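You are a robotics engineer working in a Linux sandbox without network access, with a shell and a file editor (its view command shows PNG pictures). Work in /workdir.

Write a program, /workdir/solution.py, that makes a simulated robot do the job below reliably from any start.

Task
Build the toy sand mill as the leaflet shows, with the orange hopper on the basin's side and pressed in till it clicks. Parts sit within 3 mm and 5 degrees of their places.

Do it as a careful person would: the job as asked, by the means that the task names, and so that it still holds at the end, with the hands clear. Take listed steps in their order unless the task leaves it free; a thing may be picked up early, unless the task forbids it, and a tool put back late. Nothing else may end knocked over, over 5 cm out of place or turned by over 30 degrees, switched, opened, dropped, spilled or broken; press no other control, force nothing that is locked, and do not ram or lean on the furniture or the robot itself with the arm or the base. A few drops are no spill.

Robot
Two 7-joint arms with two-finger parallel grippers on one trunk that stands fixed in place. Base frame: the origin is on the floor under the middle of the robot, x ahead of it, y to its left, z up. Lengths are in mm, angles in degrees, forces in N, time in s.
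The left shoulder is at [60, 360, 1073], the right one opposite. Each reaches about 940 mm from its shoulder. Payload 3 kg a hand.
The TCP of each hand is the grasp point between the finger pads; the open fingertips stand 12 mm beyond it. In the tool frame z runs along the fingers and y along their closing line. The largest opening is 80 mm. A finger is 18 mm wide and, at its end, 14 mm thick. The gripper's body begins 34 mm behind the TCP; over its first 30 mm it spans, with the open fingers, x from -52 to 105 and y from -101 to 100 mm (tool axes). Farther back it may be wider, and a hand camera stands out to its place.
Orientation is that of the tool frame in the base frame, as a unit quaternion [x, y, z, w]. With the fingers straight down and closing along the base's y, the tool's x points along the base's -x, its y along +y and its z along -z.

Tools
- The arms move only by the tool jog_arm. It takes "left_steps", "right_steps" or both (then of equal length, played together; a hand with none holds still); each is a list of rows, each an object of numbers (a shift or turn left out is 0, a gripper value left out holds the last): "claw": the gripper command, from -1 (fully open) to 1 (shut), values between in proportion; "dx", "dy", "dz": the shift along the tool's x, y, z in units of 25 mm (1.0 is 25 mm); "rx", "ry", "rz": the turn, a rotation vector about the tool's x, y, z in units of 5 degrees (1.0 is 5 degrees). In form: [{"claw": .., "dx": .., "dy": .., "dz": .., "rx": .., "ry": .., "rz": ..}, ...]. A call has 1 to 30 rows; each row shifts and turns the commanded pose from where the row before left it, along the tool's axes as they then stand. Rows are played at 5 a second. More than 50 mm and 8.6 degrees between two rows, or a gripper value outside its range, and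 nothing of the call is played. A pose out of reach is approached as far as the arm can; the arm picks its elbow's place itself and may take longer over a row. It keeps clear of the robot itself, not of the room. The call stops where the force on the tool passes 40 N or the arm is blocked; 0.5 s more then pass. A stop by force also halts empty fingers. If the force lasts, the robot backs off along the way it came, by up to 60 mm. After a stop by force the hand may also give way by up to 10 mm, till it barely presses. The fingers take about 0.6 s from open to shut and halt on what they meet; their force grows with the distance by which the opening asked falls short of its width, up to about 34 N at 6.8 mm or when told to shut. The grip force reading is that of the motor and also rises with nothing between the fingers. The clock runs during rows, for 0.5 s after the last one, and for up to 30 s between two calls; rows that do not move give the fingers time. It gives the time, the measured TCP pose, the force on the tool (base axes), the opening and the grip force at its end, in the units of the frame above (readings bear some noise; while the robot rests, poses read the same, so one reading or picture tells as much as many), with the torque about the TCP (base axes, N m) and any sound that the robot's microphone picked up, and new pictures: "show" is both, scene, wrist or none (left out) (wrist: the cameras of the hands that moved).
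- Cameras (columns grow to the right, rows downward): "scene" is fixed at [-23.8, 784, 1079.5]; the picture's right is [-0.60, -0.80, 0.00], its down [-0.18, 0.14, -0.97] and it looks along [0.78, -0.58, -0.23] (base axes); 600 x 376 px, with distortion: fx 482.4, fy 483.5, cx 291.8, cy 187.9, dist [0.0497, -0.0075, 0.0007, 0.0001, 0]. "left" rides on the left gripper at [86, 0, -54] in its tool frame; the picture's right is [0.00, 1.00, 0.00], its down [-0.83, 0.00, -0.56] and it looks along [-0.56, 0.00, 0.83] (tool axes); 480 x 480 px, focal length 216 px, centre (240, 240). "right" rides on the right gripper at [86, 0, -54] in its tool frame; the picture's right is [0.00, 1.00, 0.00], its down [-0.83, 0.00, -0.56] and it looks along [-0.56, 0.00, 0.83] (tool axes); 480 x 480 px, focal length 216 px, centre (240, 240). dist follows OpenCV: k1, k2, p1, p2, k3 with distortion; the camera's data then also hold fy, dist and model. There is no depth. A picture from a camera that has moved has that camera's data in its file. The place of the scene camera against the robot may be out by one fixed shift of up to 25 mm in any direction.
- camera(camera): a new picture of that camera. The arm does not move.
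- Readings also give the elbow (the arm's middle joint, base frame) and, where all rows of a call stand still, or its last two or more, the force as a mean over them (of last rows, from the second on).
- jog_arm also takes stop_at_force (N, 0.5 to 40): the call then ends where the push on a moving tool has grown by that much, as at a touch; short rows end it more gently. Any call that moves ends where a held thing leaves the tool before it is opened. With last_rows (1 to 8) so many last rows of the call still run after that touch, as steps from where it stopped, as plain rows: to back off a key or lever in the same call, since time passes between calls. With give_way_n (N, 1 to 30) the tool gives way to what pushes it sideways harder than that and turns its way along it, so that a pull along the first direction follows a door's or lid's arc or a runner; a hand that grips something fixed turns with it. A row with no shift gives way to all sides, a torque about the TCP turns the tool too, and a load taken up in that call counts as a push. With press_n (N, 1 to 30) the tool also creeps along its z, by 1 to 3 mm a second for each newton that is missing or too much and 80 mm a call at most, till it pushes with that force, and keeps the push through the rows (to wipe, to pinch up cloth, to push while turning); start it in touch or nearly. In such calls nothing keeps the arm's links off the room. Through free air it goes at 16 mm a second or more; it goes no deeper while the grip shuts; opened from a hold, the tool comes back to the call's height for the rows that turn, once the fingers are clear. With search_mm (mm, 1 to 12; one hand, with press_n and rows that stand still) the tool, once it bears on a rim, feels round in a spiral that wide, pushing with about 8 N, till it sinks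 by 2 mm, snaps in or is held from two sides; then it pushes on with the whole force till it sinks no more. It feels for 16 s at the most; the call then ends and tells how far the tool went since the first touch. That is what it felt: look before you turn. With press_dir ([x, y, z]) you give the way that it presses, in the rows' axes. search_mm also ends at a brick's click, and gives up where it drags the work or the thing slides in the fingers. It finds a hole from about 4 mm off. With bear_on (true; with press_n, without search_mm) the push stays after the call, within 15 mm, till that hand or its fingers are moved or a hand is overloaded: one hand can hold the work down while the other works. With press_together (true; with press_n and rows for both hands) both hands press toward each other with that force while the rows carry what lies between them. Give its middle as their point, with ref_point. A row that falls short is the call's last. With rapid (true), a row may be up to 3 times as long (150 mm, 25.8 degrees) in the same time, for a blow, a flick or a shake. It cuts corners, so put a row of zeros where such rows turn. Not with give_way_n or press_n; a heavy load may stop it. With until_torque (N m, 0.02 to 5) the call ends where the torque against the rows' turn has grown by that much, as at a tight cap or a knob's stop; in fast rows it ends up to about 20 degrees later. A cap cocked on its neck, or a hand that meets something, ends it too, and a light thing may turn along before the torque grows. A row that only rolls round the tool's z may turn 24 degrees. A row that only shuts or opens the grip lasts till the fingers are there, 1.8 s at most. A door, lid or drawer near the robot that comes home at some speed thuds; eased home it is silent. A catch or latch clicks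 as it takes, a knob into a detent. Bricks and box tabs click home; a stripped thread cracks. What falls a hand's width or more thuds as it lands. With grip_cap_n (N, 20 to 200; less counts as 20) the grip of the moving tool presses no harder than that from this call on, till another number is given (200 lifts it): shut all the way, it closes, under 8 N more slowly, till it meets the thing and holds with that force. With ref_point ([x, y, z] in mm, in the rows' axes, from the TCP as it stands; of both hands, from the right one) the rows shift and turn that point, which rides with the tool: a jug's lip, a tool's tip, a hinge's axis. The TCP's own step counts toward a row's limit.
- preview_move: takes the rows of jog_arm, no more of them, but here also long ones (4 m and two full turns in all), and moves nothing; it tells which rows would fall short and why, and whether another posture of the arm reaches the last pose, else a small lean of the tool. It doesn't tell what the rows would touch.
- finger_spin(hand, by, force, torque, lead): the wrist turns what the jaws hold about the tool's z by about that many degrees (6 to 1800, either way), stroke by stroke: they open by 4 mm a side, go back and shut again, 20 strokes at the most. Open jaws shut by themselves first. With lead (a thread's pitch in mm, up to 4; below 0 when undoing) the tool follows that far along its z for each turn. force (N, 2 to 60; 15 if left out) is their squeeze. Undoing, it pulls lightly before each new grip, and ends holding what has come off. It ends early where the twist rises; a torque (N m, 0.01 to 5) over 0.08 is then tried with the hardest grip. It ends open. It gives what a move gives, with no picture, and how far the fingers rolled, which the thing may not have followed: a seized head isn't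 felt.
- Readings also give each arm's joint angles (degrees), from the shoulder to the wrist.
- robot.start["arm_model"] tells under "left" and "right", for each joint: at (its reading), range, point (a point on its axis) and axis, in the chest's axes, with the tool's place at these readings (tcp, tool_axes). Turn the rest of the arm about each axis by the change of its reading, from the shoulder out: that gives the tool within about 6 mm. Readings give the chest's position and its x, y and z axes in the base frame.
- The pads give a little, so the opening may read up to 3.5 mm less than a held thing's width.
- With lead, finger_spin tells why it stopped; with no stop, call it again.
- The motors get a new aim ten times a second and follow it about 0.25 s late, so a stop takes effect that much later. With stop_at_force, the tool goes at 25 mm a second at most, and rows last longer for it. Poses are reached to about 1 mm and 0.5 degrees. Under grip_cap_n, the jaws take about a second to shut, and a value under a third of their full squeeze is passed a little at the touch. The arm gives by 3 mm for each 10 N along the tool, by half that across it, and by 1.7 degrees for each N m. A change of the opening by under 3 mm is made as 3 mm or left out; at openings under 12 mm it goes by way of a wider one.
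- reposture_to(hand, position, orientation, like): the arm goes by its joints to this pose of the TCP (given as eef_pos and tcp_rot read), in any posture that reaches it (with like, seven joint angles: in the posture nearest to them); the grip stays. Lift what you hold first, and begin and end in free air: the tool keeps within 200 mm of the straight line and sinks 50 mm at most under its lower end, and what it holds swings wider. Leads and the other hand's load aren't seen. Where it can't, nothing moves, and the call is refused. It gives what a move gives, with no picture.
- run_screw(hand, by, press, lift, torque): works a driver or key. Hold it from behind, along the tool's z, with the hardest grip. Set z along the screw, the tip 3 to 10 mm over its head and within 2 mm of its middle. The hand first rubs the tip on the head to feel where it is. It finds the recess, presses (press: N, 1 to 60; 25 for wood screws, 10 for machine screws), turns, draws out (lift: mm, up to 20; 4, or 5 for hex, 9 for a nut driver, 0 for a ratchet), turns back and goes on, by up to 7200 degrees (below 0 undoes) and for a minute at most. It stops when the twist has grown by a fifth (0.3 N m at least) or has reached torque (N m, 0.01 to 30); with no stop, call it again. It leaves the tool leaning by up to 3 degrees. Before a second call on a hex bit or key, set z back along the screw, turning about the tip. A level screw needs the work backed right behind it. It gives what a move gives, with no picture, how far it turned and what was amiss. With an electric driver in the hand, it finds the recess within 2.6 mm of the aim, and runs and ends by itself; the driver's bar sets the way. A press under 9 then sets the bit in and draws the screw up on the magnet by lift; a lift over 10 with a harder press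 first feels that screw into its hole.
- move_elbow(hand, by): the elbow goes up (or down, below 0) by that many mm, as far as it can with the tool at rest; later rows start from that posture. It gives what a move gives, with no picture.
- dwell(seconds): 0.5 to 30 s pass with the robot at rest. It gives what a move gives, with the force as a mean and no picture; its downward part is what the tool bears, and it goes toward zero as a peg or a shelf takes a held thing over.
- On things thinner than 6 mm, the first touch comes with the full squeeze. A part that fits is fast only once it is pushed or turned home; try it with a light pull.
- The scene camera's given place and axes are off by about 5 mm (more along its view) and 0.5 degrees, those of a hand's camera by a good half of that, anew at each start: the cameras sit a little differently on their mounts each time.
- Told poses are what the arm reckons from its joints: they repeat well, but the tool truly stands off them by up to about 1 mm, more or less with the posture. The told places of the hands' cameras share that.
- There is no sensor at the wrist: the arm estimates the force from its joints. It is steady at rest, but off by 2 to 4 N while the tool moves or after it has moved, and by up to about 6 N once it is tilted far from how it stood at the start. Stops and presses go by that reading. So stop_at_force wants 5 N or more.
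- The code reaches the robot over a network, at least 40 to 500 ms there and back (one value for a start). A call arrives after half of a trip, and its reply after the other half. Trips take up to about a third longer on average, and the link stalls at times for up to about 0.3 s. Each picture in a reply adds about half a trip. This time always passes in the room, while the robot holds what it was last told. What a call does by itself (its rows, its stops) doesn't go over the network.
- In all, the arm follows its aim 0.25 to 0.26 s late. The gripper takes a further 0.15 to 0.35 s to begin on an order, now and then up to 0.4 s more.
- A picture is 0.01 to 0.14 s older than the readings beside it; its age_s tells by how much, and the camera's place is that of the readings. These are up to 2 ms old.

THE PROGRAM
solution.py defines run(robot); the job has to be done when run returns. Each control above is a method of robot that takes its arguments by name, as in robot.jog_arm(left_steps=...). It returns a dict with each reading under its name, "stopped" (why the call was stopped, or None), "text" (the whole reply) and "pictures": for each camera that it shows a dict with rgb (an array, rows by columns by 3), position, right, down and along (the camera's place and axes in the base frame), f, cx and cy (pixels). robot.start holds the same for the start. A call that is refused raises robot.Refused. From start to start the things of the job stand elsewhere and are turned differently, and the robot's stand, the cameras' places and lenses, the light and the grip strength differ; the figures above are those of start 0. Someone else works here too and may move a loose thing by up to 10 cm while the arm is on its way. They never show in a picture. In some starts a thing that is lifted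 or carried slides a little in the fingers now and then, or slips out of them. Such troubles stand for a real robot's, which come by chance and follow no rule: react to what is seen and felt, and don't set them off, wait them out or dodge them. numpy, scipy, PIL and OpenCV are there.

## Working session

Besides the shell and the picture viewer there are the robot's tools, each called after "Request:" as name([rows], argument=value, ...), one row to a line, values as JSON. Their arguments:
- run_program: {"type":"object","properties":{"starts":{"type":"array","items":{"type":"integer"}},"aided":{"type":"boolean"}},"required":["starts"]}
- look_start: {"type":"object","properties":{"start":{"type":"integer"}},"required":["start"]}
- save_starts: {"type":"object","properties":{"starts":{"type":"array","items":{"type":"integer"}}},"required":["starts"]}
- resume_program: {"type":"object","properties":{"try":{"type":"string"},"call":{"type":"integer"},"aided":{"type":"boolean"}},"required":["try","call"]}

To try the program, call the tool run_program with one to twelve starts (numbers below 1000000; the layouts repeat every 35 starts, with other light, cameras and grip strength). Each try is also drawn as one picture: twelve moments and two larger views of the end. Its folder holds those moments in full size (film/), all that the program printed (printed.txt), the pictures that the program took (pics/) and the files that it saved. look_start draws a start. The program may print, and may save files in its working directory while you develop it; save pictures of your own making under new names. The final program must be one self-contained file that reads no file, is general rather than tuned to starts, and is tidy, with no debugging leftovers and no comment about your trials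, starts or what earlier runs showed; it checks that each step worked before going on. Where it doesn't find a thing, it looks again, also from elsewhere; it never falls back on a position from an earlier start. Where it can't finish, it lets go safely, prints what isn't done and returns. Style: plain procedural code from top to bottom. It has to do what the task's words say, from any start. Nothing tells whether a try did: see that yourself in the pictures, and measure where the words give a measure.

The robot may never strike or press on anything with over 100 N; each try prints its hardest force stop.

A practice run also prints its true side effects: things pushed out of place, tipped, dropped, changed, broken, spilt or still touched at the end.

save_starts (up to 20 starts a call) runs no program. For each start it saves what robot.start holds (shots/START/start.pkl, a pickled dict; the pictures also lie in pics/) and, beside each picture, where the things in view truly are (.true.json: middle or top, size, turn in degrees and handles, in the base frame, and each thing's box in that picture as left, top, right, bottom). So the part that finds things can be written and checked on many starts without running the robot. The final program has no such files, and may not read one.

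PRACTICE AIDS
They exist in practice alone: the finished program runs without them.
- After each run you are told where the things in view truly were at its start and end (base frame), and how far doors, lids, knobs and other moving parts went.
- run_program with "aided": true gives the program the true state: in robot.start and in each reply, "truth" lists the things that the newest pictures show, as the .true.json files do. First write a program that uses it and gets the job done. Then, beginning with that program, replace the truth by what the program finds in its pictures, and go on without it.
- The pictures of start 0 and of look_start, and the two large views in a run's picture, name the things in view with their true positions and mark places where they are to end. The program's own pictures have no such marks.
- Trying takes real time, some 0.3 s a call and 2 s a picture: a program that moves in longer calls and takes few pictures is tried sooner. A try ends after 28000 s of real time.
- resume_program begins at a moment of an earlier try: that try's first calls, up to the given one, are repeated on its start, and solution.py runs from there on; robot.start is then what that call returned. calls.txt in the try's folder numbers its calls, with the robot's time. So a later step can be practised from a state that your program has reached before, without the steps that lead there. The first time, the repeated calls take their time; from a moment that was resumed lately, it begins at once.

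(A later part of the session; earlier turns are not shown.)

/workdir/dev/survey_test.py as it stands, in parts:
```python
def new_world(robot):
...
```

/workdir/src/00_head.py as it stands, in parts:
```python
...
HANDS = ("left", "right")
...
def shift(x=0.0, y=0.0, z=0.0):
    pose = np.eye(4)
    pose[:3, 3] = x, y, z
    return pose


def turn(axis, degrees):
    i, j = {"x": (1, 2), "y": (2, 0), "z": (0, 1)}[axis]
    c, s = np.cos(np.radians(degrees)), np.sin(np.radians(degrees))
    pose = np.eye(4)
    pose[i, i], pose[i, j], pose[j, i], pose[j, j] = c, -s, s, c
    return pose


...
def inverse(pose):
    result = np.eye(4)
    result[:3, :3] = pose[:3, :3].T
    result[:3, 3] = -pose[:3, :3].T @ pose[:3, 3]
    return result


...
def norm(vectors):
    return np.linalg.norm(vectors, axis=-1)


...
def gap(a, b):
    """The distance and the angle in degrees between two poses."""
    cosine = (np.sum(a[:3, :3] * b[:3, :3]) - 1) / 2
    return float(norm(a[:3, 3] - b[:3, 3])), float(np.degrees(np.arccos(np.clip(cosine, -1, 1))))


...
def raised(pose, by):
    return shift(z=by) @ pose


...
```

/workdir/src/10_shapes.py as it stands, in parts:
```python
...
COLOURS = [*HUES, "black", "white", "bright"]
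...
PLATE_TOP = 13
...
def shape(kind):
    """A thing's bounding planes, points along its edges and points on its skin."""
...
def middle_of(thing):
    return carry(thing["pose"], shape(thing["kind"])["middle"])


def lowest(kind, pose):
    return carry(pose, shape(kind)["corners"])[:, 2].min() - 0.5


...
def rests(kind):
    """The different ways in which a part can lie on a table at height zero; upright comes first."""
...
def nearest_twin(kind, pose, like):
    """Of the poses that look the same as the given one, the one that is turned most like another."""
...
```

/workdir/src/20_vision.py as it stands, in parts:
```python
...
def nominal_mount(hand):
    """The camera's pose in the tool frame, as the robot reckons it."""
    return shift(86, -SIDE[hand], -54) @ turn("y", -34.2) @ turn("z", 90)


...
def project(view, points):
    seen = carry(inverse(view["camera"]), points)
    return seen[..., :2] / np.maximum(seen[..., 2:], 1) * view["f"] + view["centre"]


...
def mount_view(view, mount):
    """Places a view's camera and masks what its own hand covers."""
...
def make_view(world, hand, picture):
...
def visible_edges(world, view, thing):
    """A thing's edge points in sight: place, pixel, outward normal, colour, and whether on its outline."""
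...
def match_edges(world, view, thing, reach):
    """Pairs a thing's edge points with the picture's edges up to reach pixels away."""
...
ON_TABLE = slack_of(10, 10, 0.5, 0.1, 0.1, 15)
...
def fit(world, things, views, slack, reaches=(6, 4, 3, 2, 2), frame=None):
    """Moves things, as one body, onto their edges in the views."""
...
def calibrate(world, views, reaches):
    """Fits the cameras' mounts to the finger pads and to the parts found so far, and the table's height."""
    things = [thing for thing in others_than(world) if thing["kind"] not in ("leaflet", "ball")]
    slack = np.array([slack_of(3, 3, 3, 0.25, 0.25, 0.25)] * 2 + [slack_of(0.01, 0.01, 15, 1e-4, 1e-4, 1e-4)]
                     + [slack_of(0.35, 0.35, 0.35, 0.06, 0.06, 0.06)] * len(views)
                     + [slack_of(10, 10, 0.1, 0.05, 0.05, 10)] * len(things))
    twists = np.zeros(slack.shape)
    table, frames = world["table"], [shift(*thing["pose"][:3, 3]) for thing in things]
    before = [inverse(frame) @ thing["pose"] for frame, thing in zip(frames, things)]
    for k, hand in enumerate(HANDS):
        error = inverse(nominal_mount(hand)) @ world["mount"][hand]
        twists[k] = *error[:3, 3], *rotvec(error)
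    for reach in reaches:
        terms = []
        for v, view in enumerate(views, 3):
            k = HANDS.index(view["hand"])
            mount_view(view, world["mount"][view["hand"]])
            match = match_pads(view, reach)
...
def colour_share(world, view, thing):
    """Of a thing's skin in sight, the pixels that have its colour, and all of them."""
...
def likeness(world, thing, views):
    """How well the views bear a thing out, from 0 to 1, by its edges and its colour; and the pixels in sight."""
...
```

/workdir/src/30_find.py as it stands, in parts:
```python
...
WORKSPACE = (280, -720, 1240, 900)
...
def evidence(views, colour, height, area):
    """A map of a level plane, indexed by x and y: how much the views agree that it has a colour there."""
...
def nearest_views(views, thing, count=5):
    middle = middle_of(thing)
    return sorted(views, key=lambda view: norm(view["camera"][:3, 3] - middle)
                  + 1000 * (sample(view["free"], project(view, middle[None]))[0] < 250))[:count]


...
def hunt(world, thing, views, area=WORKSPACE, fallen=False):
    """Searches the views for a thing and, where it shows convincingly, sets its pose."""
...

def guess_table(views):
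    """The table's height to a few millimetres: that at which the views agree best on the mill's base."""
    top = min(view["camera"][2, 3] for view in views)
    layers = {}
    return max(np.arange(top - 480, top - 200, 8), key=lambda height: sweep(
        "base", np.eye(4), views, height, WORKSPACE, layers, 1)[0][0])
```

View /workdir/start0/pics/000_scene.png

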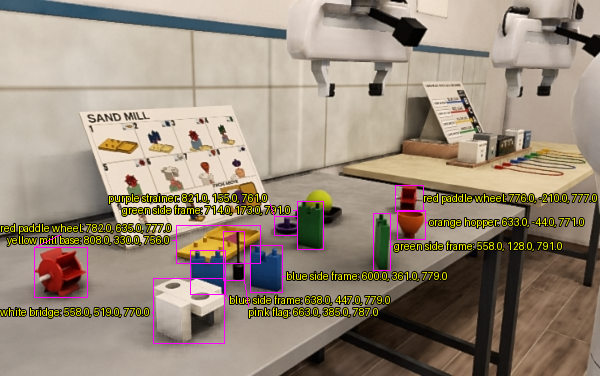

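Request:
run_program(starts=[0,1,2,3,4,5,6,7,8,9,10,11], aided=true)

```text
start 0: the program ran to its end; ended at 86 s after 48 calls; force stops 0; side effects: none; picture: runs/008_start0/film.png
truly, at the start (base frame, mm): yellow mill base middle [808.0, 330.0, 756.0], turned -61.0 degrees; blue side frame middle [600.0, 361.0, 779.0], turned 28.0 degrees; blue side frame middle [638.0, 447.0, 779.0], turned -122.0 degrees; red paddle wheel middle [782.0, 635.0, 777.0], turned -153.0 degrees; green side frame middle [558.0, 128.0, 791.0], turned -36.0 degrees; green side frame middle [714.0, 173.0, 791.0], turned 22.0 degrees; red paddle wheel middle [776.0, -210.0, 777.0], turned -55.0 degrees; white bridge middle [558.0, 519.0, 770.0], turned -163.0 degrees; purple strainer middle [821.0, 155.0, 761.0], turned -134.0 degrees; pink flag middle [663.0, 385.0, 787.0], turned 49.0 degrees; orange hopper middle [633.0, -44.0, 771.0], turned 10.0 degrees
truly, at the end (base frame, mm): yellow mill base middle [808.0, 330.0, 756.0], turned -61.0 degrees; blue side frame middle [600.0, 361.0, 779.0], turned 28.0 degrees; blue side frame middle [638.0, 447.0, 779.0], turned -122.0 degrees; red paddle wheel middle [782.0, 635.0, 777.0], turned -153.0 degrees; green side frame middle [558.0, 128.0, 791.0], turned -36.0 degrees; green side frame middle [714.0, 173.0, 791.0], turned 22.0 degrees; red paddle wheel middle [776.0, -210.0, 777.0], turned -55.0 degrees; white bridge middle [558.0, 519.0, 770.0], turned -163.0 degrees; purple strainer middle [821.0, 155.0, 761.0], turned -134.0 degrees; pink flag middle [663.0, 385.0, 787.0], turned 49.0 degrees; orange hopper middle [633.0, -44.0, 771.0], turned 10.0 degrees

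start 1: the program ran to its end; ended at 96 s after 49 calls; force stops 0; side effects: none; picture: runs/008_start1/film.png
truly, at the start (base frame, mm): yellow mill base middle [790.0, 181.0, 751.0], turned -1.0 degrees; blue side frame middle [640.0, 54.0, 774.0], turned 78.0 degrees; blue side frame middle [576.0, 248.0, 774.0], turned -96.0 degrees; red paddle wheel middle [762.0, 472.0, 772.0], turned 113.0 degrees; green side frame middle [709.0, 19.0, 786.0], turned 86.0 degrees; green side frame middle [613.0, 159.0, 786.0], turned -110.0 degrees; red paddle wheel middle [628.0, -128.0, 772.0], turned 116.0 degrees; white bridge middle [557.0, 401.0, 764.0], turned 21.0 degrees; purple strainer middle [737.0, -236.0, 755.0], turned 124.0 degrees; pink flag middle [853.0, 316.0, 781.0], turned -149.0 degrees; orange hopper middle [875.0, 16.0, 765.0], turned 134.0 degrees; tennis ball middle [901.0, -97.0, 775.0], turned 116.0 degrees; black trinket dish middle [901.0, -97.0, 748.0], turned -64.0 degrees
truly, at the end (base frame, mm): yellow mill base middle [790.0, 181.0, 751.0], turned -1.0 degrees; blue side frame middle [640.0, 54.0, 774.0], turned 78.0 degrees; blue side frame middle [576.0, 248.0, 774.0], turned -96.0 degrees; red paddle wheel middle [762.0, 472.0, 772.0], turned 113.0 degrees; green side frame middle [709.0, 19.0, 786.0], turned 86.0 degrees; green side frame middle [613.0, 159.0, 786.0], turned -110.0 degrees; red paddle wheel middle [628.0, -128.0, 772.0], turned 116.0 degrees; white bridge middle [557.0, 401.0, 764.0], turned 21.0 degrees; purple strainer middle [737.0, -236.0, 755.0], turned 124.0 degrees; pink flag middle [853.0, 316.0, 781.0], turned -149.0 degrees; orange hopper middle [875.0, 16.0, 765.0], turned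 134.0 degrees

start 2: the program ran to its end; ended at 97 s after 49 calls; force stops 0; side effects: none; picture: runs/008_start2/film.png
truly, at the start (base frame, mm): yellow mill base middle [501.0, 454.0, 756.0], turned -161.0 degrees; blue side frame middle [768.0, 443.0, 779.0], turned -159.0 degrees; blue side frame middle [776.0, 361.0, 779.0], turned -53.0 degrees; red paddle wheel middle [676.0, 676.0, 777.0], turned 24.0 degrees; green side frame middle [718.0, 344.0, 791.0], turned -12.0 degrees; green side frame middle [807.0, -145.0, 791.0], turned 111.0 degrees; red paddle wheel middle [690.0, -102.0, 777.0], turned -37.0 degrees; white bridge middle [471.0, 299.0, 769.0], turned 82.0 degrees; purple strainer middle [855.0, 228.0, 760.0], turned -170.0 degrees; pink flag middle [653.0, 550.0, 786.0], turned 37.0 degrees; orange hopper middle [690.0, 180.0, 770.0], turned -6.0 degrees; tennis ball middle [782.0, 72.0, 780.0], turned 69.0 degrees; black trinket dish middle [782.0, 72.0, 753.0], turned -111.0 degrees
truly, at the end (base frame, mm): yellow mill base middle [501.0, 454.0, 756.0], turned -161.0 degrees; blue side frame middle [768.0, 443.0, 779.0], turned -159.0 degrees; blue side frame middle [776.0, 361.0, 779.0], turned -53.0 degrees; red paddle wheel middle [676.0, 676.0, 777.0], turned 24.0 degrees; green side frame middle [718.0, 344.0, 791.0], turned -12.0 degrees; green side frame middle [807.0, -145.0, 791.0], turned 111.0 degrees; red paddle wheel middle [690.0, -102.0, 777.0], turned -37.0 degrees; white bridge middle [471.0, 299.0, 769.0], turned 82.0 degrees; purple strainer middle [855.0, 228.0, 760.0], turned -170.0 degrees; pink flag middle [653.0, 550.0, 786.0], turned 37.0 degrees; orange hopper middle [690.0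, 180.0, 770.0], turned -6.0 degrees

start 3: the program ran to its end; ended at 92 s after 48 calls; force stops 0; side effects: none; picture: runs/008_start3/film.png
truly, at the start (base frame, mm): yellow mill base middle [697.0, 174.0, 760.0], turned 15.0 degrees; blue side frame middle [717.0, 461.0, 783.0], turned -52.0 degrees; blue side frame middle [839.0, 295.0, 783.0], turned -26.0 degrees; red paddle wheel middle [592.0, 486.0, 782.0], turned -84.0 degrees; green side frame middle [574.0, 273.0, 795.0], turned 28.0 degrees; green side frame middle [571.0, 110.0, 795.0], turned 17.0 degrees; red paddle wheel middle [676.0, -203.0, 782.0], turned 11.0 degrees; white bridge middle [487.0, 420.0, 774.0], turned -180.0 degrees; purple strainer middle [773.0, 75.0, 765.0], turned -101.0 degrees; pink flag middle [632.0, 343.0, 791.0], turned 147.0 degrees; orange hopper middle [867.0, 90.0, 775.0], turned 87.0 degrees; tennis ball middle [896.0, -76.0, 785.0], turned 93.0 degrees; black trinket dish middle [896.0, -76.0, 758.0], turned -87.0 degrees
truly, at the end (base frame, mm): yellow mill base middle [697.0, 174.0, 760.0], turned 15.0 degrees; blue side frame middle [717.0, 461.0, 783.0], turned -52.0 degrees; blue side frame middle [839.0, 295.0, 783.0], turned -26.0 degrees; red paddle wheel middle [592.0, 486.0, 782.0], turned -84.0 degrees; green side frame middle [574.0, 273.0, 795.0], turned 28.0 degrees; green side frame middle [571.0, 110.0, 795.0], turned 17.0 degrees; red paddle wheel middle [676.0, -203.0, 782.0], turned 11.0 degrees; white bridge middle [487.0, 420.0, 774.0], turned -180.0 degrees; purple strainer middle [773.0, 75.0, 765.0], turned -101.0 degrees; pink flag middle [632.0, 343.0, 791.0], turned 147.0 degrees; orange hopper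 middle [867.0, 90.0, 775.0], turned 87.0 degrees

start 4: the program ran to its end; ended at 82 s after 48 calls; force stops 0; side effects: none; picture: runs/008_start4/film.png
truly, at the start (base frame, mm): yellow mill base middle [552.0, 130.0, 753.0], turned 76.0 degrees; blue side frame middle [461.0, 365.0, 776.0], turned -110.0 degrees; blue side frame middle [670.0, 264.0, 776.0], turned 15.0 degrees; red paddle wheel middle [634.0, 524.0, 774.0], turned 135.0 degrees; green side frame middle [563.0, -227.0, 788.0], turned -67.0 degrees; green side frame middle [814.0, 16.0, 788.0], turned -92.0 degrees; red paddle wheel middle [683.0, -29.0, 774.0], turned -41.0 degrees; white bridge middle [743.0, 103.0, 766.0], turned 23.0 degrees; purple strainer middle [514.0, -93.0, 757.0], turned 135.0 degrees; pink flag middle [526.0, 306.0, 783.0], turned -81.0 degrees; orange hopper middle [739.0, -132.0, 767.0], turned 80.0 degrees; tennis ball middle [835.0, -292.0, 777.0], turned 94.0 degrees; black trinket dish middle [835.0, -292.0, 750.0], turned -86.0 degrees
truly, at the end (base frame, mm): yellow mill base middle [552.0, 130.0, 753.0], turned 76.0 degrees; blue side frame middle [461.0, 365.0, 776.0], turned -110.0 degrees; blue side frame middle [670.0, 264.0, 776.0], turned 15.0 degrees; red paddle wheel middle [634.0, 524.0, 774.0], turned 135.0 degrees; green side frame middle [563.0, -227.0, 788.0], turned -67.0 degrees; green side frame middle [814.0, 16.0, 788.0], turned -92.0 degrees; red paddle wheel middle [683.0, -29.0, 774.0], turned -41.0 degrees; white bridge middle [743.0, 103.0, 766.0], turned 23.0 degrees; purple strainer middle [514.0, -93.0, 757.0], turned 135.0 degrees; pink flag middle [526.0, 306.0, 783.0], turned -81.0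 degrees; orange hopper middle [739.0, -132.0, 767.0], turned 80.0 degrees

start 5: the program ran to its end; ended at 82 s after 48 calls; force stops 0; side effects: none; picture: runs/008_start5/film.png
truly, at the start (base frame, mm): yellow mill base middle [634.0, 216.0, 746.0], turned -169.0 degrees; blue side frame middle [653.0, 373.0, 769.0], turned -166.0 degrees; blue side frame middle [500.0, 284.0, 769.0], turned -114.0 degrees; red paddle wheel middle [590.0, 475.0, 768.0], turned 134.0 degrees; green side frame middle [520.0, -176.0, 781.0], turned 27.0 degrees; green side frame middle [496.0, 210.0, 781.0], turned 57.0 degrees; red paddle wheel middle [607.0, -58.0, 768.0], turned -79.0 degrees; white bridge middle [797.0, 399.0, 760.0], turned -57.0 degrees; purple strainer middle [624.0, 61.0, 751.0], turned -32.0 degrees; pink flag middle [677.0, 516.0, 777.0], turned 64.0 degrees; orange hopper middle [798.0, 167.0, 761.0], turned 55.0 degrees
truly, at the end (base frame, mm): yellow mill base middle [634.0, 216.0, 746.0], turned -169.0 degrees; blue side frame middle [653.0, 373.0, 769.0], turned -166.0 degrees; blue side frame middle [500.0, 284.0, 769.0], turned -114.0 degrees; red paddle wheel middle [590.0, 475.0, 768.0], turned 134.0 degrees; green side frame middle [520.0, -176.0, 781.0], turned 27.0 degrees; green side frame middle [496.0, 210.0, 781.0], turned 57.0 degrees; red paddle wheel middle [607.0, -58.0, 768.0], turned -79.0 degrees; white bridge middle [797.0, 399.0, 760.0], turned -57.0 degrees; purple strainer middle [624.0, 61.0, 751.0], turned -32.0 degrees; pink flag middle [677.0, 516.0, 777.0], turned 64.0 degrees; orange hopper middle [798.0, 167.0, 761.0], turned 55.0 degrees

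start 6: the program ran to its end; ended at 85 s after 48 calls; force stops 0; side effects: none; picture: runs/008_start6/film.png
truly, at the start (base frame, mm): yellow mill base middle [580.0, 29.0, 750.0], turned -178.0 degrees; blue side frame middle [455.0, -117.0, 773.0], turned -105.0 degrees; blue side frame middle [615.0, 341.0, 773.0], turned 5.0 degrees; red paddle wheel middle [484.0, 269.0, 771.0], turned 157.0 degrees; green side frame middle [519.0, -164.0, 785.0], turned -137.0 degrees; green side frame middle [801.0, 153.0, 785.0], turned 62.0 degrees; red paddle wheel middle [482.0, -312.0, 771.0], turned 50.0 degrees; white bridge middle [628.0, 182.0, 763.0], turned -18.0 degrees; purple strainer middle [750.0, 40.0, 754.0], turned 125.0 degrees; pink flag middle [720.0, 198.0, 780.0], turned -70.0 degrees; orange hopper middle [593.0, -382.0, 764.0], turned -31.0 degrees; tennis ball middle [756.0, -263.0, 774.0], turned 127.0 degrees; black trinket dish middle [756.0, -263.0, 747.0], turned -53.0 degrees
truly, at the end (base frame, mm): yellow mill base middle [580.0, 29.0, 750.0], turned -178.0 degrees; blue side frame middle [455.0, -117.0, 773.0], turned -105.0 degrees; blue side frame middle [615.0, 341.0, 773.0], turned 5.0 degrees; red paddle wheel middle [484.0, 269.0, 771.0], turned 157.0 degrees; green side frame middle [519.0, -164.0, 785.0], turned -137.0 degrees; green side frame middle [801.0, 153.0, 785.0], turned 62.0 degrees; red paddle wheel middle [482.0, -312.0, 771.0], turned 50.0 degrees; white bridge middle [628.0, 182.0, 763.0], turned -18.0 degrees; purple strainer middle [750.0, 40.0, 754.0], turned 125.0 degrees; pink flag middle [720.0, 198.0, 780.0], turned -70.0 degrees; orange hopper middle [593.0, -382.0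, 764.0], turned -31.0 degrees

start 7: the program ran to its end; ended at 88 s after 48 calls; force stops 0; side effects: none; picture: runs/008_start7/film.png
truly, at the start (base frame, mm): yellow mill base middle [613.0, -103.0, 750.0], turned -160.0 degrees; blue side frame middle [573.0, 250.0, 773.0], turned 3.0 degrees; blue side frame middle [645.0, 211.0, 773.0], turned 175.0 degrees; red paddle wheel middle [449.0, 208.0, 771.0], turned 29.0 degrees; green side frame middle [506.0, -251.0, 785.0], turned 148.0 degrees; green side frame middle [572.0, -390.0, 785.0], turned 46.0 degrees; red paddle wheel middle [456.0, -1.0, 771.0], turned -169.0 degrees; white bridge middle [538.0, 365.0, 764.0], turned -67.0 degrees; purple strainer middle [447.0, -118.0, 755.0], turned 172.0 degrees; pink flag middle [605.0, 110.0, 781.0], turned -161.0 degrees; orange hopper middle [788.0, -143.0, 765.0], turned -121.0 degrees; tennis ball middle [808.0, -387.0, 775.0], turned 65.0 degrees; black trinket dish middle [808.0, -387.0, 748.0], turned -115.0 degrees; sand mill leaflet middle [957.0, 85.0, 870.0], turned -86.0 degrees
truly, at the end (base frame, mm): yellow mill base middle [613.0, -103.0, 750.0], turned -160.0 degrees; blue side frame middle [573.0, 250.0, 773.0], turned 3.0 degrees; blue side frame middle [645.0, 211.0, 773.0], turned 175.0 degrees; red paddle wheel middle [449.0, 208.0, 771.0], turned 29.0 degrees; green side frame middle [506.0, -251.0, 785.0], turned 148.0 degrees; green side frame middle [572.0, -390.0, 785.0], turned 46.0 degrees; red paddle wheel middle [456.0, -1.0, 771.0], turned -169.0 degrees; white bridge middle [538.0, 365.0, 764.0], turned -67.0 degrees; purple strainer middle [447.0, -118.0, 755.0], turned 172.0 degrees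; pink flag middle [605.0, 110.0, 781.0], turned -161.0 degrees; orange hopper middle [788.0, -143.0, 765.0], turned -121.0 degrees

start 8: the program ran to its end; ended at 99 s after 48 calls; force stops 0; side effects: none; picture: runs/008_start8/film.png
truly, at the start (base frame, mm): yellow mill base middle [675.0, 139.0, 759.0], turned -24.0 degrees; blue side frame middle [573.0, 406.0, 782.0], turned 0.0 degrees; blue side frame middle [502.0, 277.0, 782.0], turned -145.0 degrees; red paddle wheel middle [625.0, 488.0, 780.0], turned -6.0 degrees; green side frame middle [698.0, -318.0, 794.0], turned 101.0 degrees; green side frame middle [772.0, -24.0, 794.0], turned 151.0 degrees; red paddle wheel middle [601.0, -282.0, 780.0], turned -89.0 degrees; white bridge middle [775.0, 371.0, 772.0], turned -97.0 degrees; purple strainer middle [834.0, 81.0, 763.0], turned -83.0 degrees; pink flag middle [553.0, 350.0, 789.0], turned -132.0 degrees; orange hopper middle [769.0, -267.0, 773.0], turned -3.0 degrees
truly, at the end (base frame, mm): yellow mill base middle [675.0, 139.0, 759.0], turned -24.0 degrees; blue side frame middle [573.0, 406.0, 782.0], turned 0.0 degrees; blue side frame middle [502.0, 277.0, 782.0], turned -145.0 degrees; red paddle wheel middle [625.0, 488.0, 780.0], turned -6.0 degrees; green side frame middle [698.0, -318.0, 794.0], turned 101.0 degrees; green side frame middle [772.0, -24.0, 794.0], turned 151.0 degrees; red paddle wheel middle [601.0, -282.0, 780.0], turned -89.0 degrees; white bridge middle [775.0, 371.0, 772.0], turned -97.0 degrees; purple strainer middle [834.0, 81.0, 763.0], turned -83.0 degrees; pink flag middle [553.0, 350.0, 789.0], turned -132.0 degrees; orange hopper middle [769.0, -267.0, 773.0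], turned -3.0 degrees

start 9: the program ran to its end; ended at 98 s after 48 calls; force stops 0; side effects: none; picture: runs/008_start9/film.png
truly, at the start (base frame, mm): yellow mill base middle [725.0, 141.0, 748.0], turned 170.0 degrees; blue side frame middle [616.0, 273.0, 771.0], turned 54.0 degrees; blue side frame middle [491.0, 112.0, 771.0], turned 167.0 degrees; red paddle wheel middle [719.0, 413.0, 770.0], turned 158.0 degrees; green side frame middle [684.0, -293.0, 783.0], turned -1.0 degrees; green side frame middle [735.0, -125.0, 783.0], turned -49.0 degrees; red paddle wheel middle [593.0, 4.0, 770.0], turned 87.0 degrees; white bridge middle [733.0, 270.0, 762.0], turned -177.0 degrees; purple strainer middle [765.0, -4.0, 753.0], turned 14.0 degrees; pink flag middle [842.0, 519.0, 779.0], turned 56.0 degrees; orange hopper middle [518.0, -210.0, 763.0], turned -176.0 degrees; tennis ball middle [864.0, -270.0, 773.0], turned 102.0 degrees; black trinket dish middle [864.0, -270.0, 746.0], turned -78.0 degrees
truly, at the end (base frame, mm): yellow mill base middle [725.0, 141.0, 748.0], turned 170.0 degrees; blue side frame middle [616.0, 273.0, 771.0], turned 54.0 degrees; blue side frame middle [491.0, 112.0, 771.0], turned 167.0 degrees; red paddle wheel middle [719.0, 413.0, 770.0], turned 158.0 degrees; green side frame middle [684.0, -293.0, 783.0], turned -1.0 degrees; green side frame middle [735.0, -125.0, 783.0], turned -49.0 degrees; red paddle wheel middle [593.0, 4.0, 770.0], turned 87.0 degrees; white bridge middle [733.0, 270.0, 762.0], turned -177.0 degrees; purple strainer middle [765.0, -4.0, 753.0], turned 14.0 degrees; pink flag middle [842.0, 519.0, 779.0], turned 56.0 degrees; orange hopper middle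 [518.0, -210.0, 763.0], turned -176.0 degrees

start 10: the program ran to its end; ended at 83 s after 49 calls; force stops 0; side effects: none; picture: runs/008_start10/film.png
truly, at the start (base frame, mm): yellow mill base middle [705.0, -38.0, 761.0], turned 1.0 degrees; blue side frame middle [876.0, 368.0, 784.0], turned -144.0 degrees; blue side frame middle [726.0, 76.0, 784.0], turned -15.0 degrees; red paddle wheel middle [612.0, 349.0, 782.0], turned -96.0 degrees; green side frame middle [520.0, -432.0, 796.0], turned -66.0 degrees; green side frame middle [669.0, -238.0, 796.0], turned -21.0 degrees; red paddle wheel middle [566.0, -182.0, 782.0], turned 126.0 degrees; white bridge middle [790.0, 213.0, 775.0], turned -61.0 degrees; purple strainer middle [506.0, -292.0, 766.0], turned -7.0 degrees; pink flag middle [842.0, 42.0, 792.0], turned -2.0 degrees; orange hopper middle [775.0, -188.0, 776.0], turned -142.0 degrees; tennis ball middle [714.0, -337.0, 786.0], turned 95.0 degrees; black trinket dish middle [714.0, -337.0, 759.0], turned -85.0 degrees
truly, at the end (base frame, mm): yellow mill base middle [705.0, -38.0, 761.0], turned 1.0 degrees; blue side frame middle [876.0, 368.0, 784.0], turned -144.0 degrees; blue side frame middle [726.0, 76.0, 784.0], turned -15.0 degrees; red paddle wheel middle [612.0, 349.0, 782.0], turned -96.0 degrees; green side frame middle [520.0, -432.0, 796.0], turned -66.0 degrees; green side frame middle [669.0, -238.0, 796.0], turned -21.0 degrees; red paddle wheel middle [566.0, -182.0, 782.0], turned 126.0 degrees; white bridge middle [790.0, 213.0, 775.0], turned -61.0 degrees; purple strainer middle [506.0, -292.0, 766.0], turned -7.0 degrees; pink flag middle [842.0, 42.0, 792.0], turned -2.0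 degrees; orange hopper middle [775.0, -188.0, 776.0], turned -142.0 degrees

start 11: the program ran to its end; ended at 92 s after 48 calls; force stops 0; side effects: none; picture: runs/008_start11/film.png
truly, at the start (base frame, mm): yellow mill base middle [535.0, 166.0, 743.0], turned 90.0 degrees; blue side frame middle [487.0, 307.0, 766.0], turned 1.0 degrees; blue side frame middle [678.0, 182.0, 766.0], turned -96.0 degrees; red paddle wheel middle [513.0, 517.0, 764.0], turned 42.0 degrees; green side frame middle [508.0, 10.0, 778.0], turned -136.0 degrees; green side frame middle [629.0, 291.0, 778.0], turned 159.0 degrees; red paddle wheel middle [626.0, -136.0, 764.0], turned -171.0 degrees; white bridge middle [676.0, 575.0, 756.0], turned -122.0 degrees; purple strainer middle [770.0, 215.0, 747.0], turned 1.0 degrees; pink flag middle [708.0, 471.0, 773.0], turned 128.0 degrees; orange hopper middle [525.0, -121.0, 757.0], turned 151.0 degrees; tennis ball middle [778.0, 18.0, 767.0], turned 63.0 degrees; black trinket dish middle [778.0, 18.0, 740.0], turned -117.0 degrees
truly, at the end (base frame, mm): yellow mill base middle [535.0, 166.0, 743.0], turned 90.0 degrees; blue side frame middle [487.0, 307.0, 766.0], turned 1.0 degrees; blue side frame middle [678.0, 182.0, 766.0], turned -96.0 degrees; red paddle wheel middle [513.0, 517.0, 764.0], turned 42.0 degrees; green side frame middle [508.0, 10.0, 778.0], turned -136.0 degrees; green side frame middle [629.0, 291.0, 778.0], turned 159.0 degrees; red paddle wheel middle [626.0, -136.0, 764.0], turned -171.0 degrees; white bridge middle [676.0, 575.0, 756.0], turned -122.0 degrees; purple strainer middle [770.0, 215.0, 747.0], turned 1.0 degrees; pink flag middle [708.0, 471.0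, 773.0], turned 128.0 degrees; orange hopper middle [525.0, -121.0, 757.0], turned 151.0 degrees
```

```bash
cd /workdir && ls runs/008_start0 && cat > dev/off.py <<'EOF'
import sys,pickle,time,glob
import numpy as np, cv2
cv2.setNumThreads(1)
src=''.join(open(f).read() for f in sorted(glob.glob('/workdir/src/*.py')))
exec(compile(src,'/workdir/all.py','exec'),globals()); open('/workdir/all.py','w').write(src)
NAMES={'yellow mill base':'base','blue side frame':'blue','green side frame':'green','red paddle wheel':'wheel','white bridge':'bridge','purple strainer':'strainer','pink flag':'flag','orange hopper':'hopper','tennis ball':'ball','sand mill leaflet':'leaflet'}
def true_things(truth):
    out=[]
    for t in truth:
        k=NAMES.get(t['name'])
        if not k: continue
        c=t.get('middle') or t.get('top'); z0=t['foot_top_z'][0]
        yaw=[v for kk,v in t.items() if 'turn' in kk or 'yaw' in kk][0]
        p=shift(c[0],c[1],z0)@turn('z',yaw)
        p=p@{'base':shift(-31.5),'bridge':shift(3),'flag':shift(-8),'wheel':rests('wheel')[0],'ball':shift(z=-4),'leaflet':turn('z',90)@shift(-98)}.get(k,np.eye(4))
        out.append({'kind':k,'pose':p,'lost':False})
    return out
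def err(thing,T):
    c=[t for t in T if t['kind']==thing['kind']]
    if not c: return None
    t=min(c,key=lambda t:gap(t['pose'],thing['pose'])[0])
    tw=nearest_twin(thing['kind'],thing['pose'],t['pose'])
    return tw[:3,3]-t['pose'][:3,3], (0 if thing['kind']=='ball' else gap(tw,t['pose'])[1])
def draw(world,view,things=None,sc=2):
    im=cv2.resize(view['rgb'].clip(0,255).astype(np.uint8)[:,:,::-1],None,fx=sc,fy=sc,interpolation=cv2.INTER_CUBIC)
    for th in things or world['things']:
        if th['lost']: continue
        pts,px,n,col,outer=visible_edges(world,view,th)
        for p,o in zip(px,outer):
            cv2.circle(im,tuple((((p+0.5)*sc-0.5)*4).round().astype(int)),4,(255,0,255) if o else (255,255,0),-1,shift=2)
    return im
def montage(ims,cols,fn='/workdir/pics/m.png'):
    ims=list(ims)
    while len(ims)%cols: ims.append(ims[0]*0)
    cv2.imwrite(fn,np.vstack([np.hstack(ims[i:i+cols]) for i in range(0,len(ims),cols)]))
EOF
python3 - <<'EOF'
import pickle
s,P=pickle.load(open('/workdir/runs/008_start0/survey.pkl','rb'))
print(s['truth'][0]); print(len(P), P[0][1].keys()); print([k for k in s])
exec(open('/workdir/dev/off.py').read())
montage([cv2.resize(p['rgb'][:,:,::-1],(320,320),interpolation=cv2.INTER_AREA) for h,p in P],6)
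EOF
```

```text
calls.txt
film
film.png
pics
printed.txt
solution.py
survey.pkl
{'name': 'yellow mill base', 'centre': [808.0, 330.0, 756.0], 'size': [167.0, 100.0, 25.0], 'yaw': -61.0, 'tilt': 0, 'foot_top_z': [744.0, 769.0]}
18 dict_keys(['position', 'right', 'down', 'along', 'f', 'cx', 'cy', 'age_s', 'rgb'])
['stopped', 'text', 'time_s', 'left_eef_pos', 'left_tcp_rot', 'left_ft_force', 'left_torque', 'left_width', 'left_finger_force', 'left_joint angles', 'left_elbow', 'right_eef_pos', 'right_tcp_rot', 'right_ft_force', 'right_torque', 'right_width', 'right_finger_force', 'right_joint angles', 'right_elbow', 'chest position', 'chest axes', 'truth', 'pictures', 'arm_model']
```

View /workdir/pics/m.png

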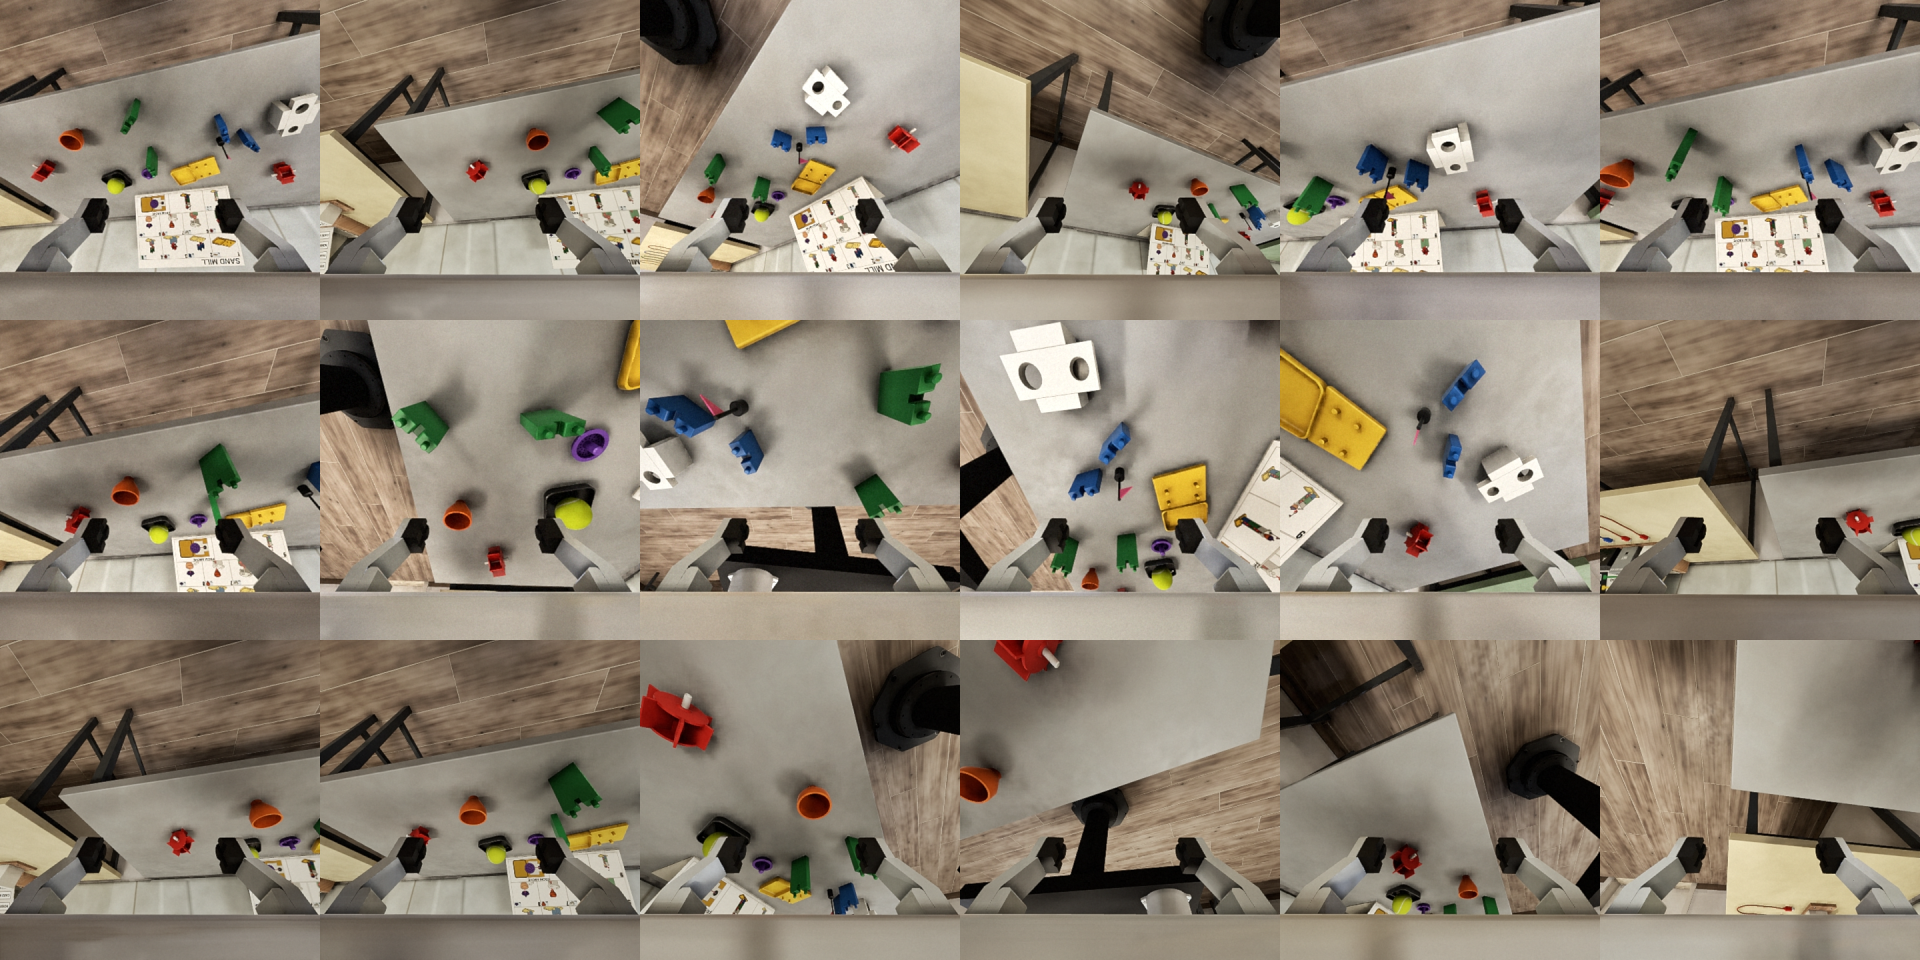

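```bash
cd /workdir && sed -i "s/c=t.get('middle') or t.get('top')/c=t['centre']/" dev/off.py && cat > dev/t_survey.py <<'EOF'
exec(open('/workdir/dev/off.py').read())
exec(open('/workdir/dev/survey_test.py').read())
class R: pass
def load(run):
    s,P=pickle.load(open(run+'/survey.pkl','rb')); r=R(); r.start=s
    world=new_world(r); views=[make_view(world,h,p) for h,p in P]
    return world,views,true_things(s['truth'])
if __name__=='__main__':
  for run in sys.argv[1:]:
    t0=time.time(); world,views,T=load(run); t1=time.time()
    world['table']=0
    calibrate(world,views[:4],(14,10,7,5,3,3))
    m0=[(inverse(nominal_mount(h))@world['mount'][h])[:3,3].round(1) for h in HANDS]
    world['table']=guess_table(views[:4]); t2=time.time()
    tz=T[0]['pose'][2,3]
    print(run,'table',round(world['table']-tz,1),'mount',*m0,'t',round(t1-t0,1),round(t2-t1,1))
    for th in world['things']:
        t=time.time(); s=hunt(world,th,views); e=err(th,T)
        if th['kind'] in('base',): calibrate(world,views,(6,4,3))
        print('  ',th['kind'],round(s,2),None if e is None else (e[0].round(1).tolist(),round(e[1],1)),round(time.time()-t,1))
    t=time.time(); calibrate(world,views,(4,3,2,2))
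    print(' table',round(world['table']-tz,1),*[(inverse(nominal_mount(h))@world['mount'][h])[:3,3].round(1) for h in HANDS],round(time.time()-t,1))
    for th in world['things'][2:]:
        e=err(th,T); print('  ',th['kind'],round(likeness(world,th,nearest_views(views,th))[0],2),None if e is None else (e[0].round(1).tolist(),round(e[1],1)))
EOF
export OMP_NUM_THREADS=1 OPENBLAS_NUM_THREADS=1; python3 dev/t_survey.py runs/008_start1
```

```text
runs/008_start1 table 4.5 mount [-2.7 -0.7 -0.9] [-3.9  0.4 -3.5] t 0.6 19.2
   leaflet 0.64 None 2.5
   ball 0.73 ([-9.0, 1.0, 4.5], 0) 0.7
   base 0.56 ([3.8, 0.1, -0.4], 0.6) 2.5
   green 0.87 ([-0.1, 0.1, -0.2], 0.2) 1.4
   green 0.85 ([-0.1, 0.0, -0.3], 0.6) 1.2
   blue 0.96 ([-0.5, 0.3, 0.1], 0.6) 1.3
   blue 0.91 ([-0.1, -0.3, -0.3], 0.2) 1.1
   wheel 0.89 ([0.4, 0.4, -1.0], 0.3) 1.6
   wheel 0.82 ([-0.1, -0.3, 0.3], 1.9) 1.4
   hopper 0.8 ([0.2, -0.3, -0.1], 0.1) 0.8
   strainer 0.94 ([0.0, -1.2, 0.8], 0.0) 0.5
   flag 0.58 ([-0.5, -1.0, 0.8], 0.7) 1.4
   bridge 0.93 ([0.1, -0.5, -0.0], 0.1) 1.8
 table 3.9 [-2.6 -0.9 -0.9] [-4.  -0.  -3.3] 0.8
   base 0.74 ([1.0, -0.4, -0.6], 0.3)
   green 0.86 ([-0.0, -0.1, -0.4], 0.3)
   green 0.92 ([-0.1, -0.4, -0.5], 0.5)
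   blue 0.96 ([-0.1, 0.0, -0.2], 0.5)
   blue 0.91 ([0.0, -0.5, -0.4], 0.2)
   wheel 0.9 ([0.7, 0.5, -1.0], 0.3)
   wheel 0.88 ([-0.1, -0.5, 0.2], 0.3)
   hopper 0.84 ([0.4, -1.0, -0.3], 0.1)
   strainer 0.94 ([-0.1, -1.1, 0.6], 0.0)
   flag 0.57 ([0.2, -0.1, 0.6], 1.5)
   bridge 0.93 ([0.4, -0.5, -0.2], 0.1)
```

```bash
cd /workdir && python3 - <<'EOF'
import re
s=open('src/30_find.py').read()
i=s.index('def guess_table')
s=s[:i]+'''def guess_table(views):
    """The table's height to a few millimetres: that at which the views agree best on the mill's base."""
    def agreement(height):
        yellow = evidence(views, COLOURS.index("yellow"), height + PLATE_TOP, WORKSPACE)
        return (cv2.blur(yellow ** 4, (45, 45)) - 0.5 * cv2.blur(yellow, (45, 45))).max()
    top = min(view["camera"][2, 3] for view in views)
    return max(np.arange(top - 480, top - 200, 4), key=agreement)


'''
open('src/30_find.py','w').write(s)
s=open('src/20_vision.py').read()
s=s.replace('''    before = [inverse(frame) @ thing["pose"] for frame, thing in zip(frames, things)]
    for k, hand''','''    before = [inverse(frame) @ raised(thing["pose"], table - lowest(thing["kind"], thing["pose"]))
              for frame, thing in zip(frames, things)]
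    for k, hand''')
open('src/20_vision.py','w').write(s)
EOF
cat > dev/t_survey.py <<'EOF'
exec(open('/workdir/dev/off.py').read())
exec(open('/workdir/dev/survey_test.py').read())
class R: pass
def load(run):
    s,P=pickle.load(open(run+'/survey.pkl','rb')); r=R(); r.start=s
    world=new_world(r); views=[make_view(world,h,p) for h,p in P]
    return world,views,true_things(s['truth'])
if __name__=='__main__':
  for run in sys.argv[1:]:
    t0=time.time(); world,views,T=load(run); t1=time.time()
    world['table']=0
    calibrate(world,views[:4],(14,10,7,5,3,3))
    m0=[(inverse(nominal_mount(h))@world['mount'][h])[:3,3].round(1) for h in HANDS]
    world['table']=guess_table(views[:4]); t2=time.time()
    tz=T[0]['pose'][2,3]; g=world['table']-tz
    S=[]
    for th in world['things']:
        S.append(hunt(world,th,views))
        if th['kind'] in('base',): calibrate(world,views,(8,6,4,3))
    calibrate(world,views,(4,3,2,2))
    print(run,'table',round(g,1),round(world['table']-tz,1),*m0,*[(inverse(nominal_mount(h))@world['mount'][h])[:3,3].round(1) for h in HANDS],round(time.time()-t0,1))
    o=''
    for th,s in zip(world['things'],S):
        e=err(th,T); o+=f" {th['kind'][:3]} {s:.2f}"+('' if e is None else f"/{norm(e[0]):.1f}/{e[1]:.0f}")
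    print(o)
    pickle.dump((world['things'],world['mount'],world['table']),open(run+'/found.pkl','wb'))
EOF
export OMP_NUM_THREADS=1 OPENBLAS_NUM_THREADS=1; ls -d runs/008_* | xargs -P2 -n1 python3 dev/t_survey.py
```

```text
runs/008_start0 table -6.8 -0.9 [-0.7  1.8 -3.6] [-1.6  3.5 -0.1] [-1.   1.6 -3.6] [-1.9  3.5 -0.1] 21.8
 lea 0.82 bal 0.79 bas 0.73/0.8/0 gre 0.80/0.8/0 gre 0.81/1.1/0 blu 0.85/1.1/0 blu 0.85/1.1/0 whe 0.82/1.1/1 whe 0.80/0.9/0 hop 0.72/1.1/0 str 0.85/0.9/0 fla 0.82/1.0/0 bri 0.90/0.9/0
runs/008_start1 table -7.5 -0.1 [-2.7 -0.7 -0.9] [-3.9  0.4 -3.5] [-2.7 -1.  -0.9] [-4.1 -0.  -3.3] 21.9
 lea 0.81 bal 0.74/8.2/0 bas 0.56/0.7/0 gre 0.87/0.2/0 gre 0.84/0.3/1 blu 0.95/0.2/0 blu 0.91/0.3/0 whe 0.85/0.7/0 whe 0.79/0.3/0 hop 0.82/0.9/0 str 0.94/0.9/0 fla 0.62/1.0/67 bri 0.93/0.7/0
runs/008_start10 table -3.7 -0.8 [ 2.3 -0.4  1.8] [-0.2  0.9  1.1] [ 2.1 -0.8  2. ] [-0.1  1.1  1. ] 21.5
 lea 0.88 bal 0.80/4.3/0 bas 0.70/1.1/0 gre 0.96/1.2/1 gre 0.80/1.1/0 blu 0.96/2.0/0 blu 0.94/1.1/0 whe 0.87/1.0/0 whe 0.28/982.9/54 hop 0.83/0.9/0 str 0.81/0.8/0 fla 0.69/1.2/1 bri 0.89/1.3/0
runs/008_start11 table 1.8 0.1 [ 2.3  0.8 -0.3] [ 0.2  0.8 -5.2] [ 2.5  1.  -0.4] [ 0.7  0.6 -5.2] 21.4
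 lea 0.73 bal 0.78/6.6/0 bas 0.61/1.1/0 gre 0.90/1.2/0 gre 0.81/0.9/0 blu 0.88/0.6/0 blu 0.88/1.4/0 whe 0.82/0.3/0 whe 0.81/0.8/0 hop 0.78/1.3/0 str 0.83/1.5/0 fla 0.77/0.5/1 bri 0.91/0.8/0
runs/008_start2 table -4.2 0.1 [3.2 1.1 1.1] [-1.8 -0.2 -3.1] [2.6 0.9 1.1] [-1.7 -0.1 -3.2] 20.9
 lea 0.81 bal 0.78/4.6/0 bas 0.47/1024.4/161 gre 0.89/0.5/0 gre 0.81/0.6/0 blu 0.91/0.3/0 blu 0.87/1.3/1 whe 0.84/0.3/0 whe 0.80/0.5/0 hop 0.81/0.7/0 str 0.89/1.7/0 fla 0.93/0.7/0 bri 0.93/0.8/1
runs/008_start3 table 0.8 0.2 [ 0.1 -0.2 -0.3] [-0.3 -2.6  0.2] [ 0.2 -0.2 -0.4] [-0.1 -3.2  0.4] 21.0
 lea 0.87 bal 0.78/0.8/0 bas 0.65/0.9/1 gre 0.91/0.4/0 gre 0.88/0.5/0 blu 0.96/0.6/1 blu 0.93/0.4/1 whe 0.90/1.0/0 whe 0.85/0.8/0 hop 0.87/0.9/0 str 0.89/0.8/0 fla 0.83/0.7/1 bri 0.87/0.5/0
runs/008_start5 table -5.4 -2.4 [ 2.4 -1.8 -3.1] [ 0.5  2.5 -2.3] [ 2.5 -1.1 -3.4] [ 0.9  2.5 -2.3] 21.2
 lea 0.79 bal 0.69 bas 0.47/1015.0/169 gre 0.86/2.6/1 gre 0.83/2.5/1 blu 0.95/2.6/0 blu 0.86/2.4/0 whe 0.88/2.5/0 whe 0.83/2.5/0 hop 0.88/2.5/0 str 0.88/2.7/0 fla 0.92/2.5/2 bri 0.32/1154.9/57
runs/008_start4 table -3.6 -0.0 [ 2.2  2.7 -3.5] [-0.2 -0.2  3.2] [ 2.1  2.5 -3.5] [ 0.3 -0.2  3.2] 21.7
 lea 0.82 bal 0.84/3.7/0 bas 0.50/924.0/76 gre 0.92/0.5/0 gre 0.88/0.9/1 blu 0.92/0.8/0 blu 0.90/1.2/0 whe 0.88/0.9/0 whe 0.84/0.4/0 hop 0.83/0.7/0 str 0.87/0.6/0 fla 0.92/1.2/1 bri 0.91/0.5/0
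runs/008_start6 table -2.1 0.1 [ 3.6  0.4 -0.2] [-0.6  0.2 -3.1] [ 3.2  0.2 -0.2] [-0.8  0.4 -3.2] 20.7
 lea 0.73 bal 0.84/2.3/0 bas 0.52/1.1/1 gre 0.90/0.3/1 gre 0.89/0.5/0 blu 0.94/0.3/0 blu 0.92/0.8/0 whe 0.81/0.5/0 whe 0.80/0.3/0 hop 0.68/0.3/0 str 0.91/0.7/0 fla 0.71/0.2/0 bri 0.92/0.6/0
runs/008_start7 table -2.4 -0.2 [-0.1 -2.1  2.3] [-0.9 -0.6 -2.7] [-0.1 -2.1  2.2] [ 0.  -0.4 -2.8] 20.6
 lea 0.78/6.3/2 bal 0.78/2.6/0 bas 0.52/1.2/0 gre 0.85/0.8/0 gre 0.49/929.3/32 blu 0.84/0.6/0 blu 0.80/0.3/0 whe 0.83/0.6/0 whe 0.68/0.8/0 hop 0.73/1.4/0 str 0.83/0.1/0 fla 0.82/0.8/0 bri 0.86/0.3/0
runs/008_start9 table -4.7 0.0 [-0.   0.8 -2.9] [ 0.  -1.2  4.3] [-0.3  0.6 -2.9] [-0.  -1.   4.2] 20.0
 lea 0.77 bal 0.77/5.1/0 bas 0.67/0.3/0 gre 0.89/0.8/0 gre 0.83/0.3/1 blu 0.96/0.3/0 blu 0.95/0.3/0 whe 0.87/0.6/0 whe 0.86/0.5/0 hop 0.77/0.1/0 str 0.89/0.9/0 fla 0.83/0.2/0 bri 0.43/1071.2/177
runs/008_start8 table -2.7 0.4 [2.1 1.9 0.6] [0.2 1.1 1.5] [2.3 2.  0.5] [0.3 1.2 1.5] 21.4
 lea 0.78 bal 0.77 bas 0.70/1.1/0 gre 0.91/0.8/0 gre 0.84/0.6/0 blu 0.94/1.4/0 blu 0.94/1.2/0 whe 0.85/0.4/0 whe 0.80/0.8/0 hop 0.65/0.9/0 str 0.87/1.8/0 fla 0.89/0.7/0 bri 0.91/1.0/0
```

```bash
cd /workdir && cat > dev/t_show.py <<'EOF'
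import sys; sys.path.insert(0,'/workdir/dev')
from t_survey import *
def crop(world,view,th,size=380):
    c=project(view,middle_of(th)[None])[0]; r=shape(th['kind'])['radius']*view['f']/norm(view['camera'][:3,3]-middle_of(th))*1.35
    sc=size/(2*r); M=np.array([[sc,0,size/2-sc*c[0]],[0,sc,size/2-sc*c[1]]])
    im=cv2.warpAffine(view['rgb'].clip(0,255).astype(np.uint8)[:,:,::-1].copy(),M,(size,size),flags=cv2.INTER_CUBIC)
    m=match_edges(world,view,th,3); px=project(view,m['points'])
    for p,o,w,f in zip(px,m['outer'],m['weights'],m['offsets']):
        good=w>0.5 and abs(f)<1.3
        cv2.circle(im,tuple(((M@[*p,1])*4).round().astype(int)),5,((0,255,0) if o else (255,255,0)) if good else (255,0,255),-1,shift=2)
    cs=colour_share(world,view,th)
    cv2.putText(im,f"{likeness(world,th,[view])[0]:.2f} c{cs[0]/(cs[1]+1):.2f}",(5,20),0,0.6,(255,0,0),2)
    return im
if __name__=='__main__':
  ims=[]
  for a in sys.argv[1:]:
    st,kind,n=a.split(','); run='runs/008_start'+st
    world,views,T=load(run); _,world['mount'],world['table']=pickle.load(open(run+'/found.pkl','rb'))
    for v in views: mount_view(v,world['mount'][v['hand']])
    world['things']=T; th=[t for t in T if t['kind']==kind][int(n)]
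    near=nearest_views(views,th); fit(world,[th],near,ON_TABLE,(3,2,2)); print(a,likeness(world,th,near))
    ims+=[crop(world,v,th) for v in near]
  montage(ims,5)
EOF
python3 dev/t_show.py 2,base,0 5,base,0 5,bridge,0 9,bridge,0
```

```text
2,base,0 (np.float64(0.7795302427014077), np.float64(28071.40238948387))
5,base,0 (np.float64(0.7833801412138971), np.float64(24315.321624529704))
5,bridge,0 (np.float64(0.9275584790346906), np.float64(7482.692944209726))
9,bridge,0 (np.float64(0.968330393671056), np.float64(10608.501482622725))
```

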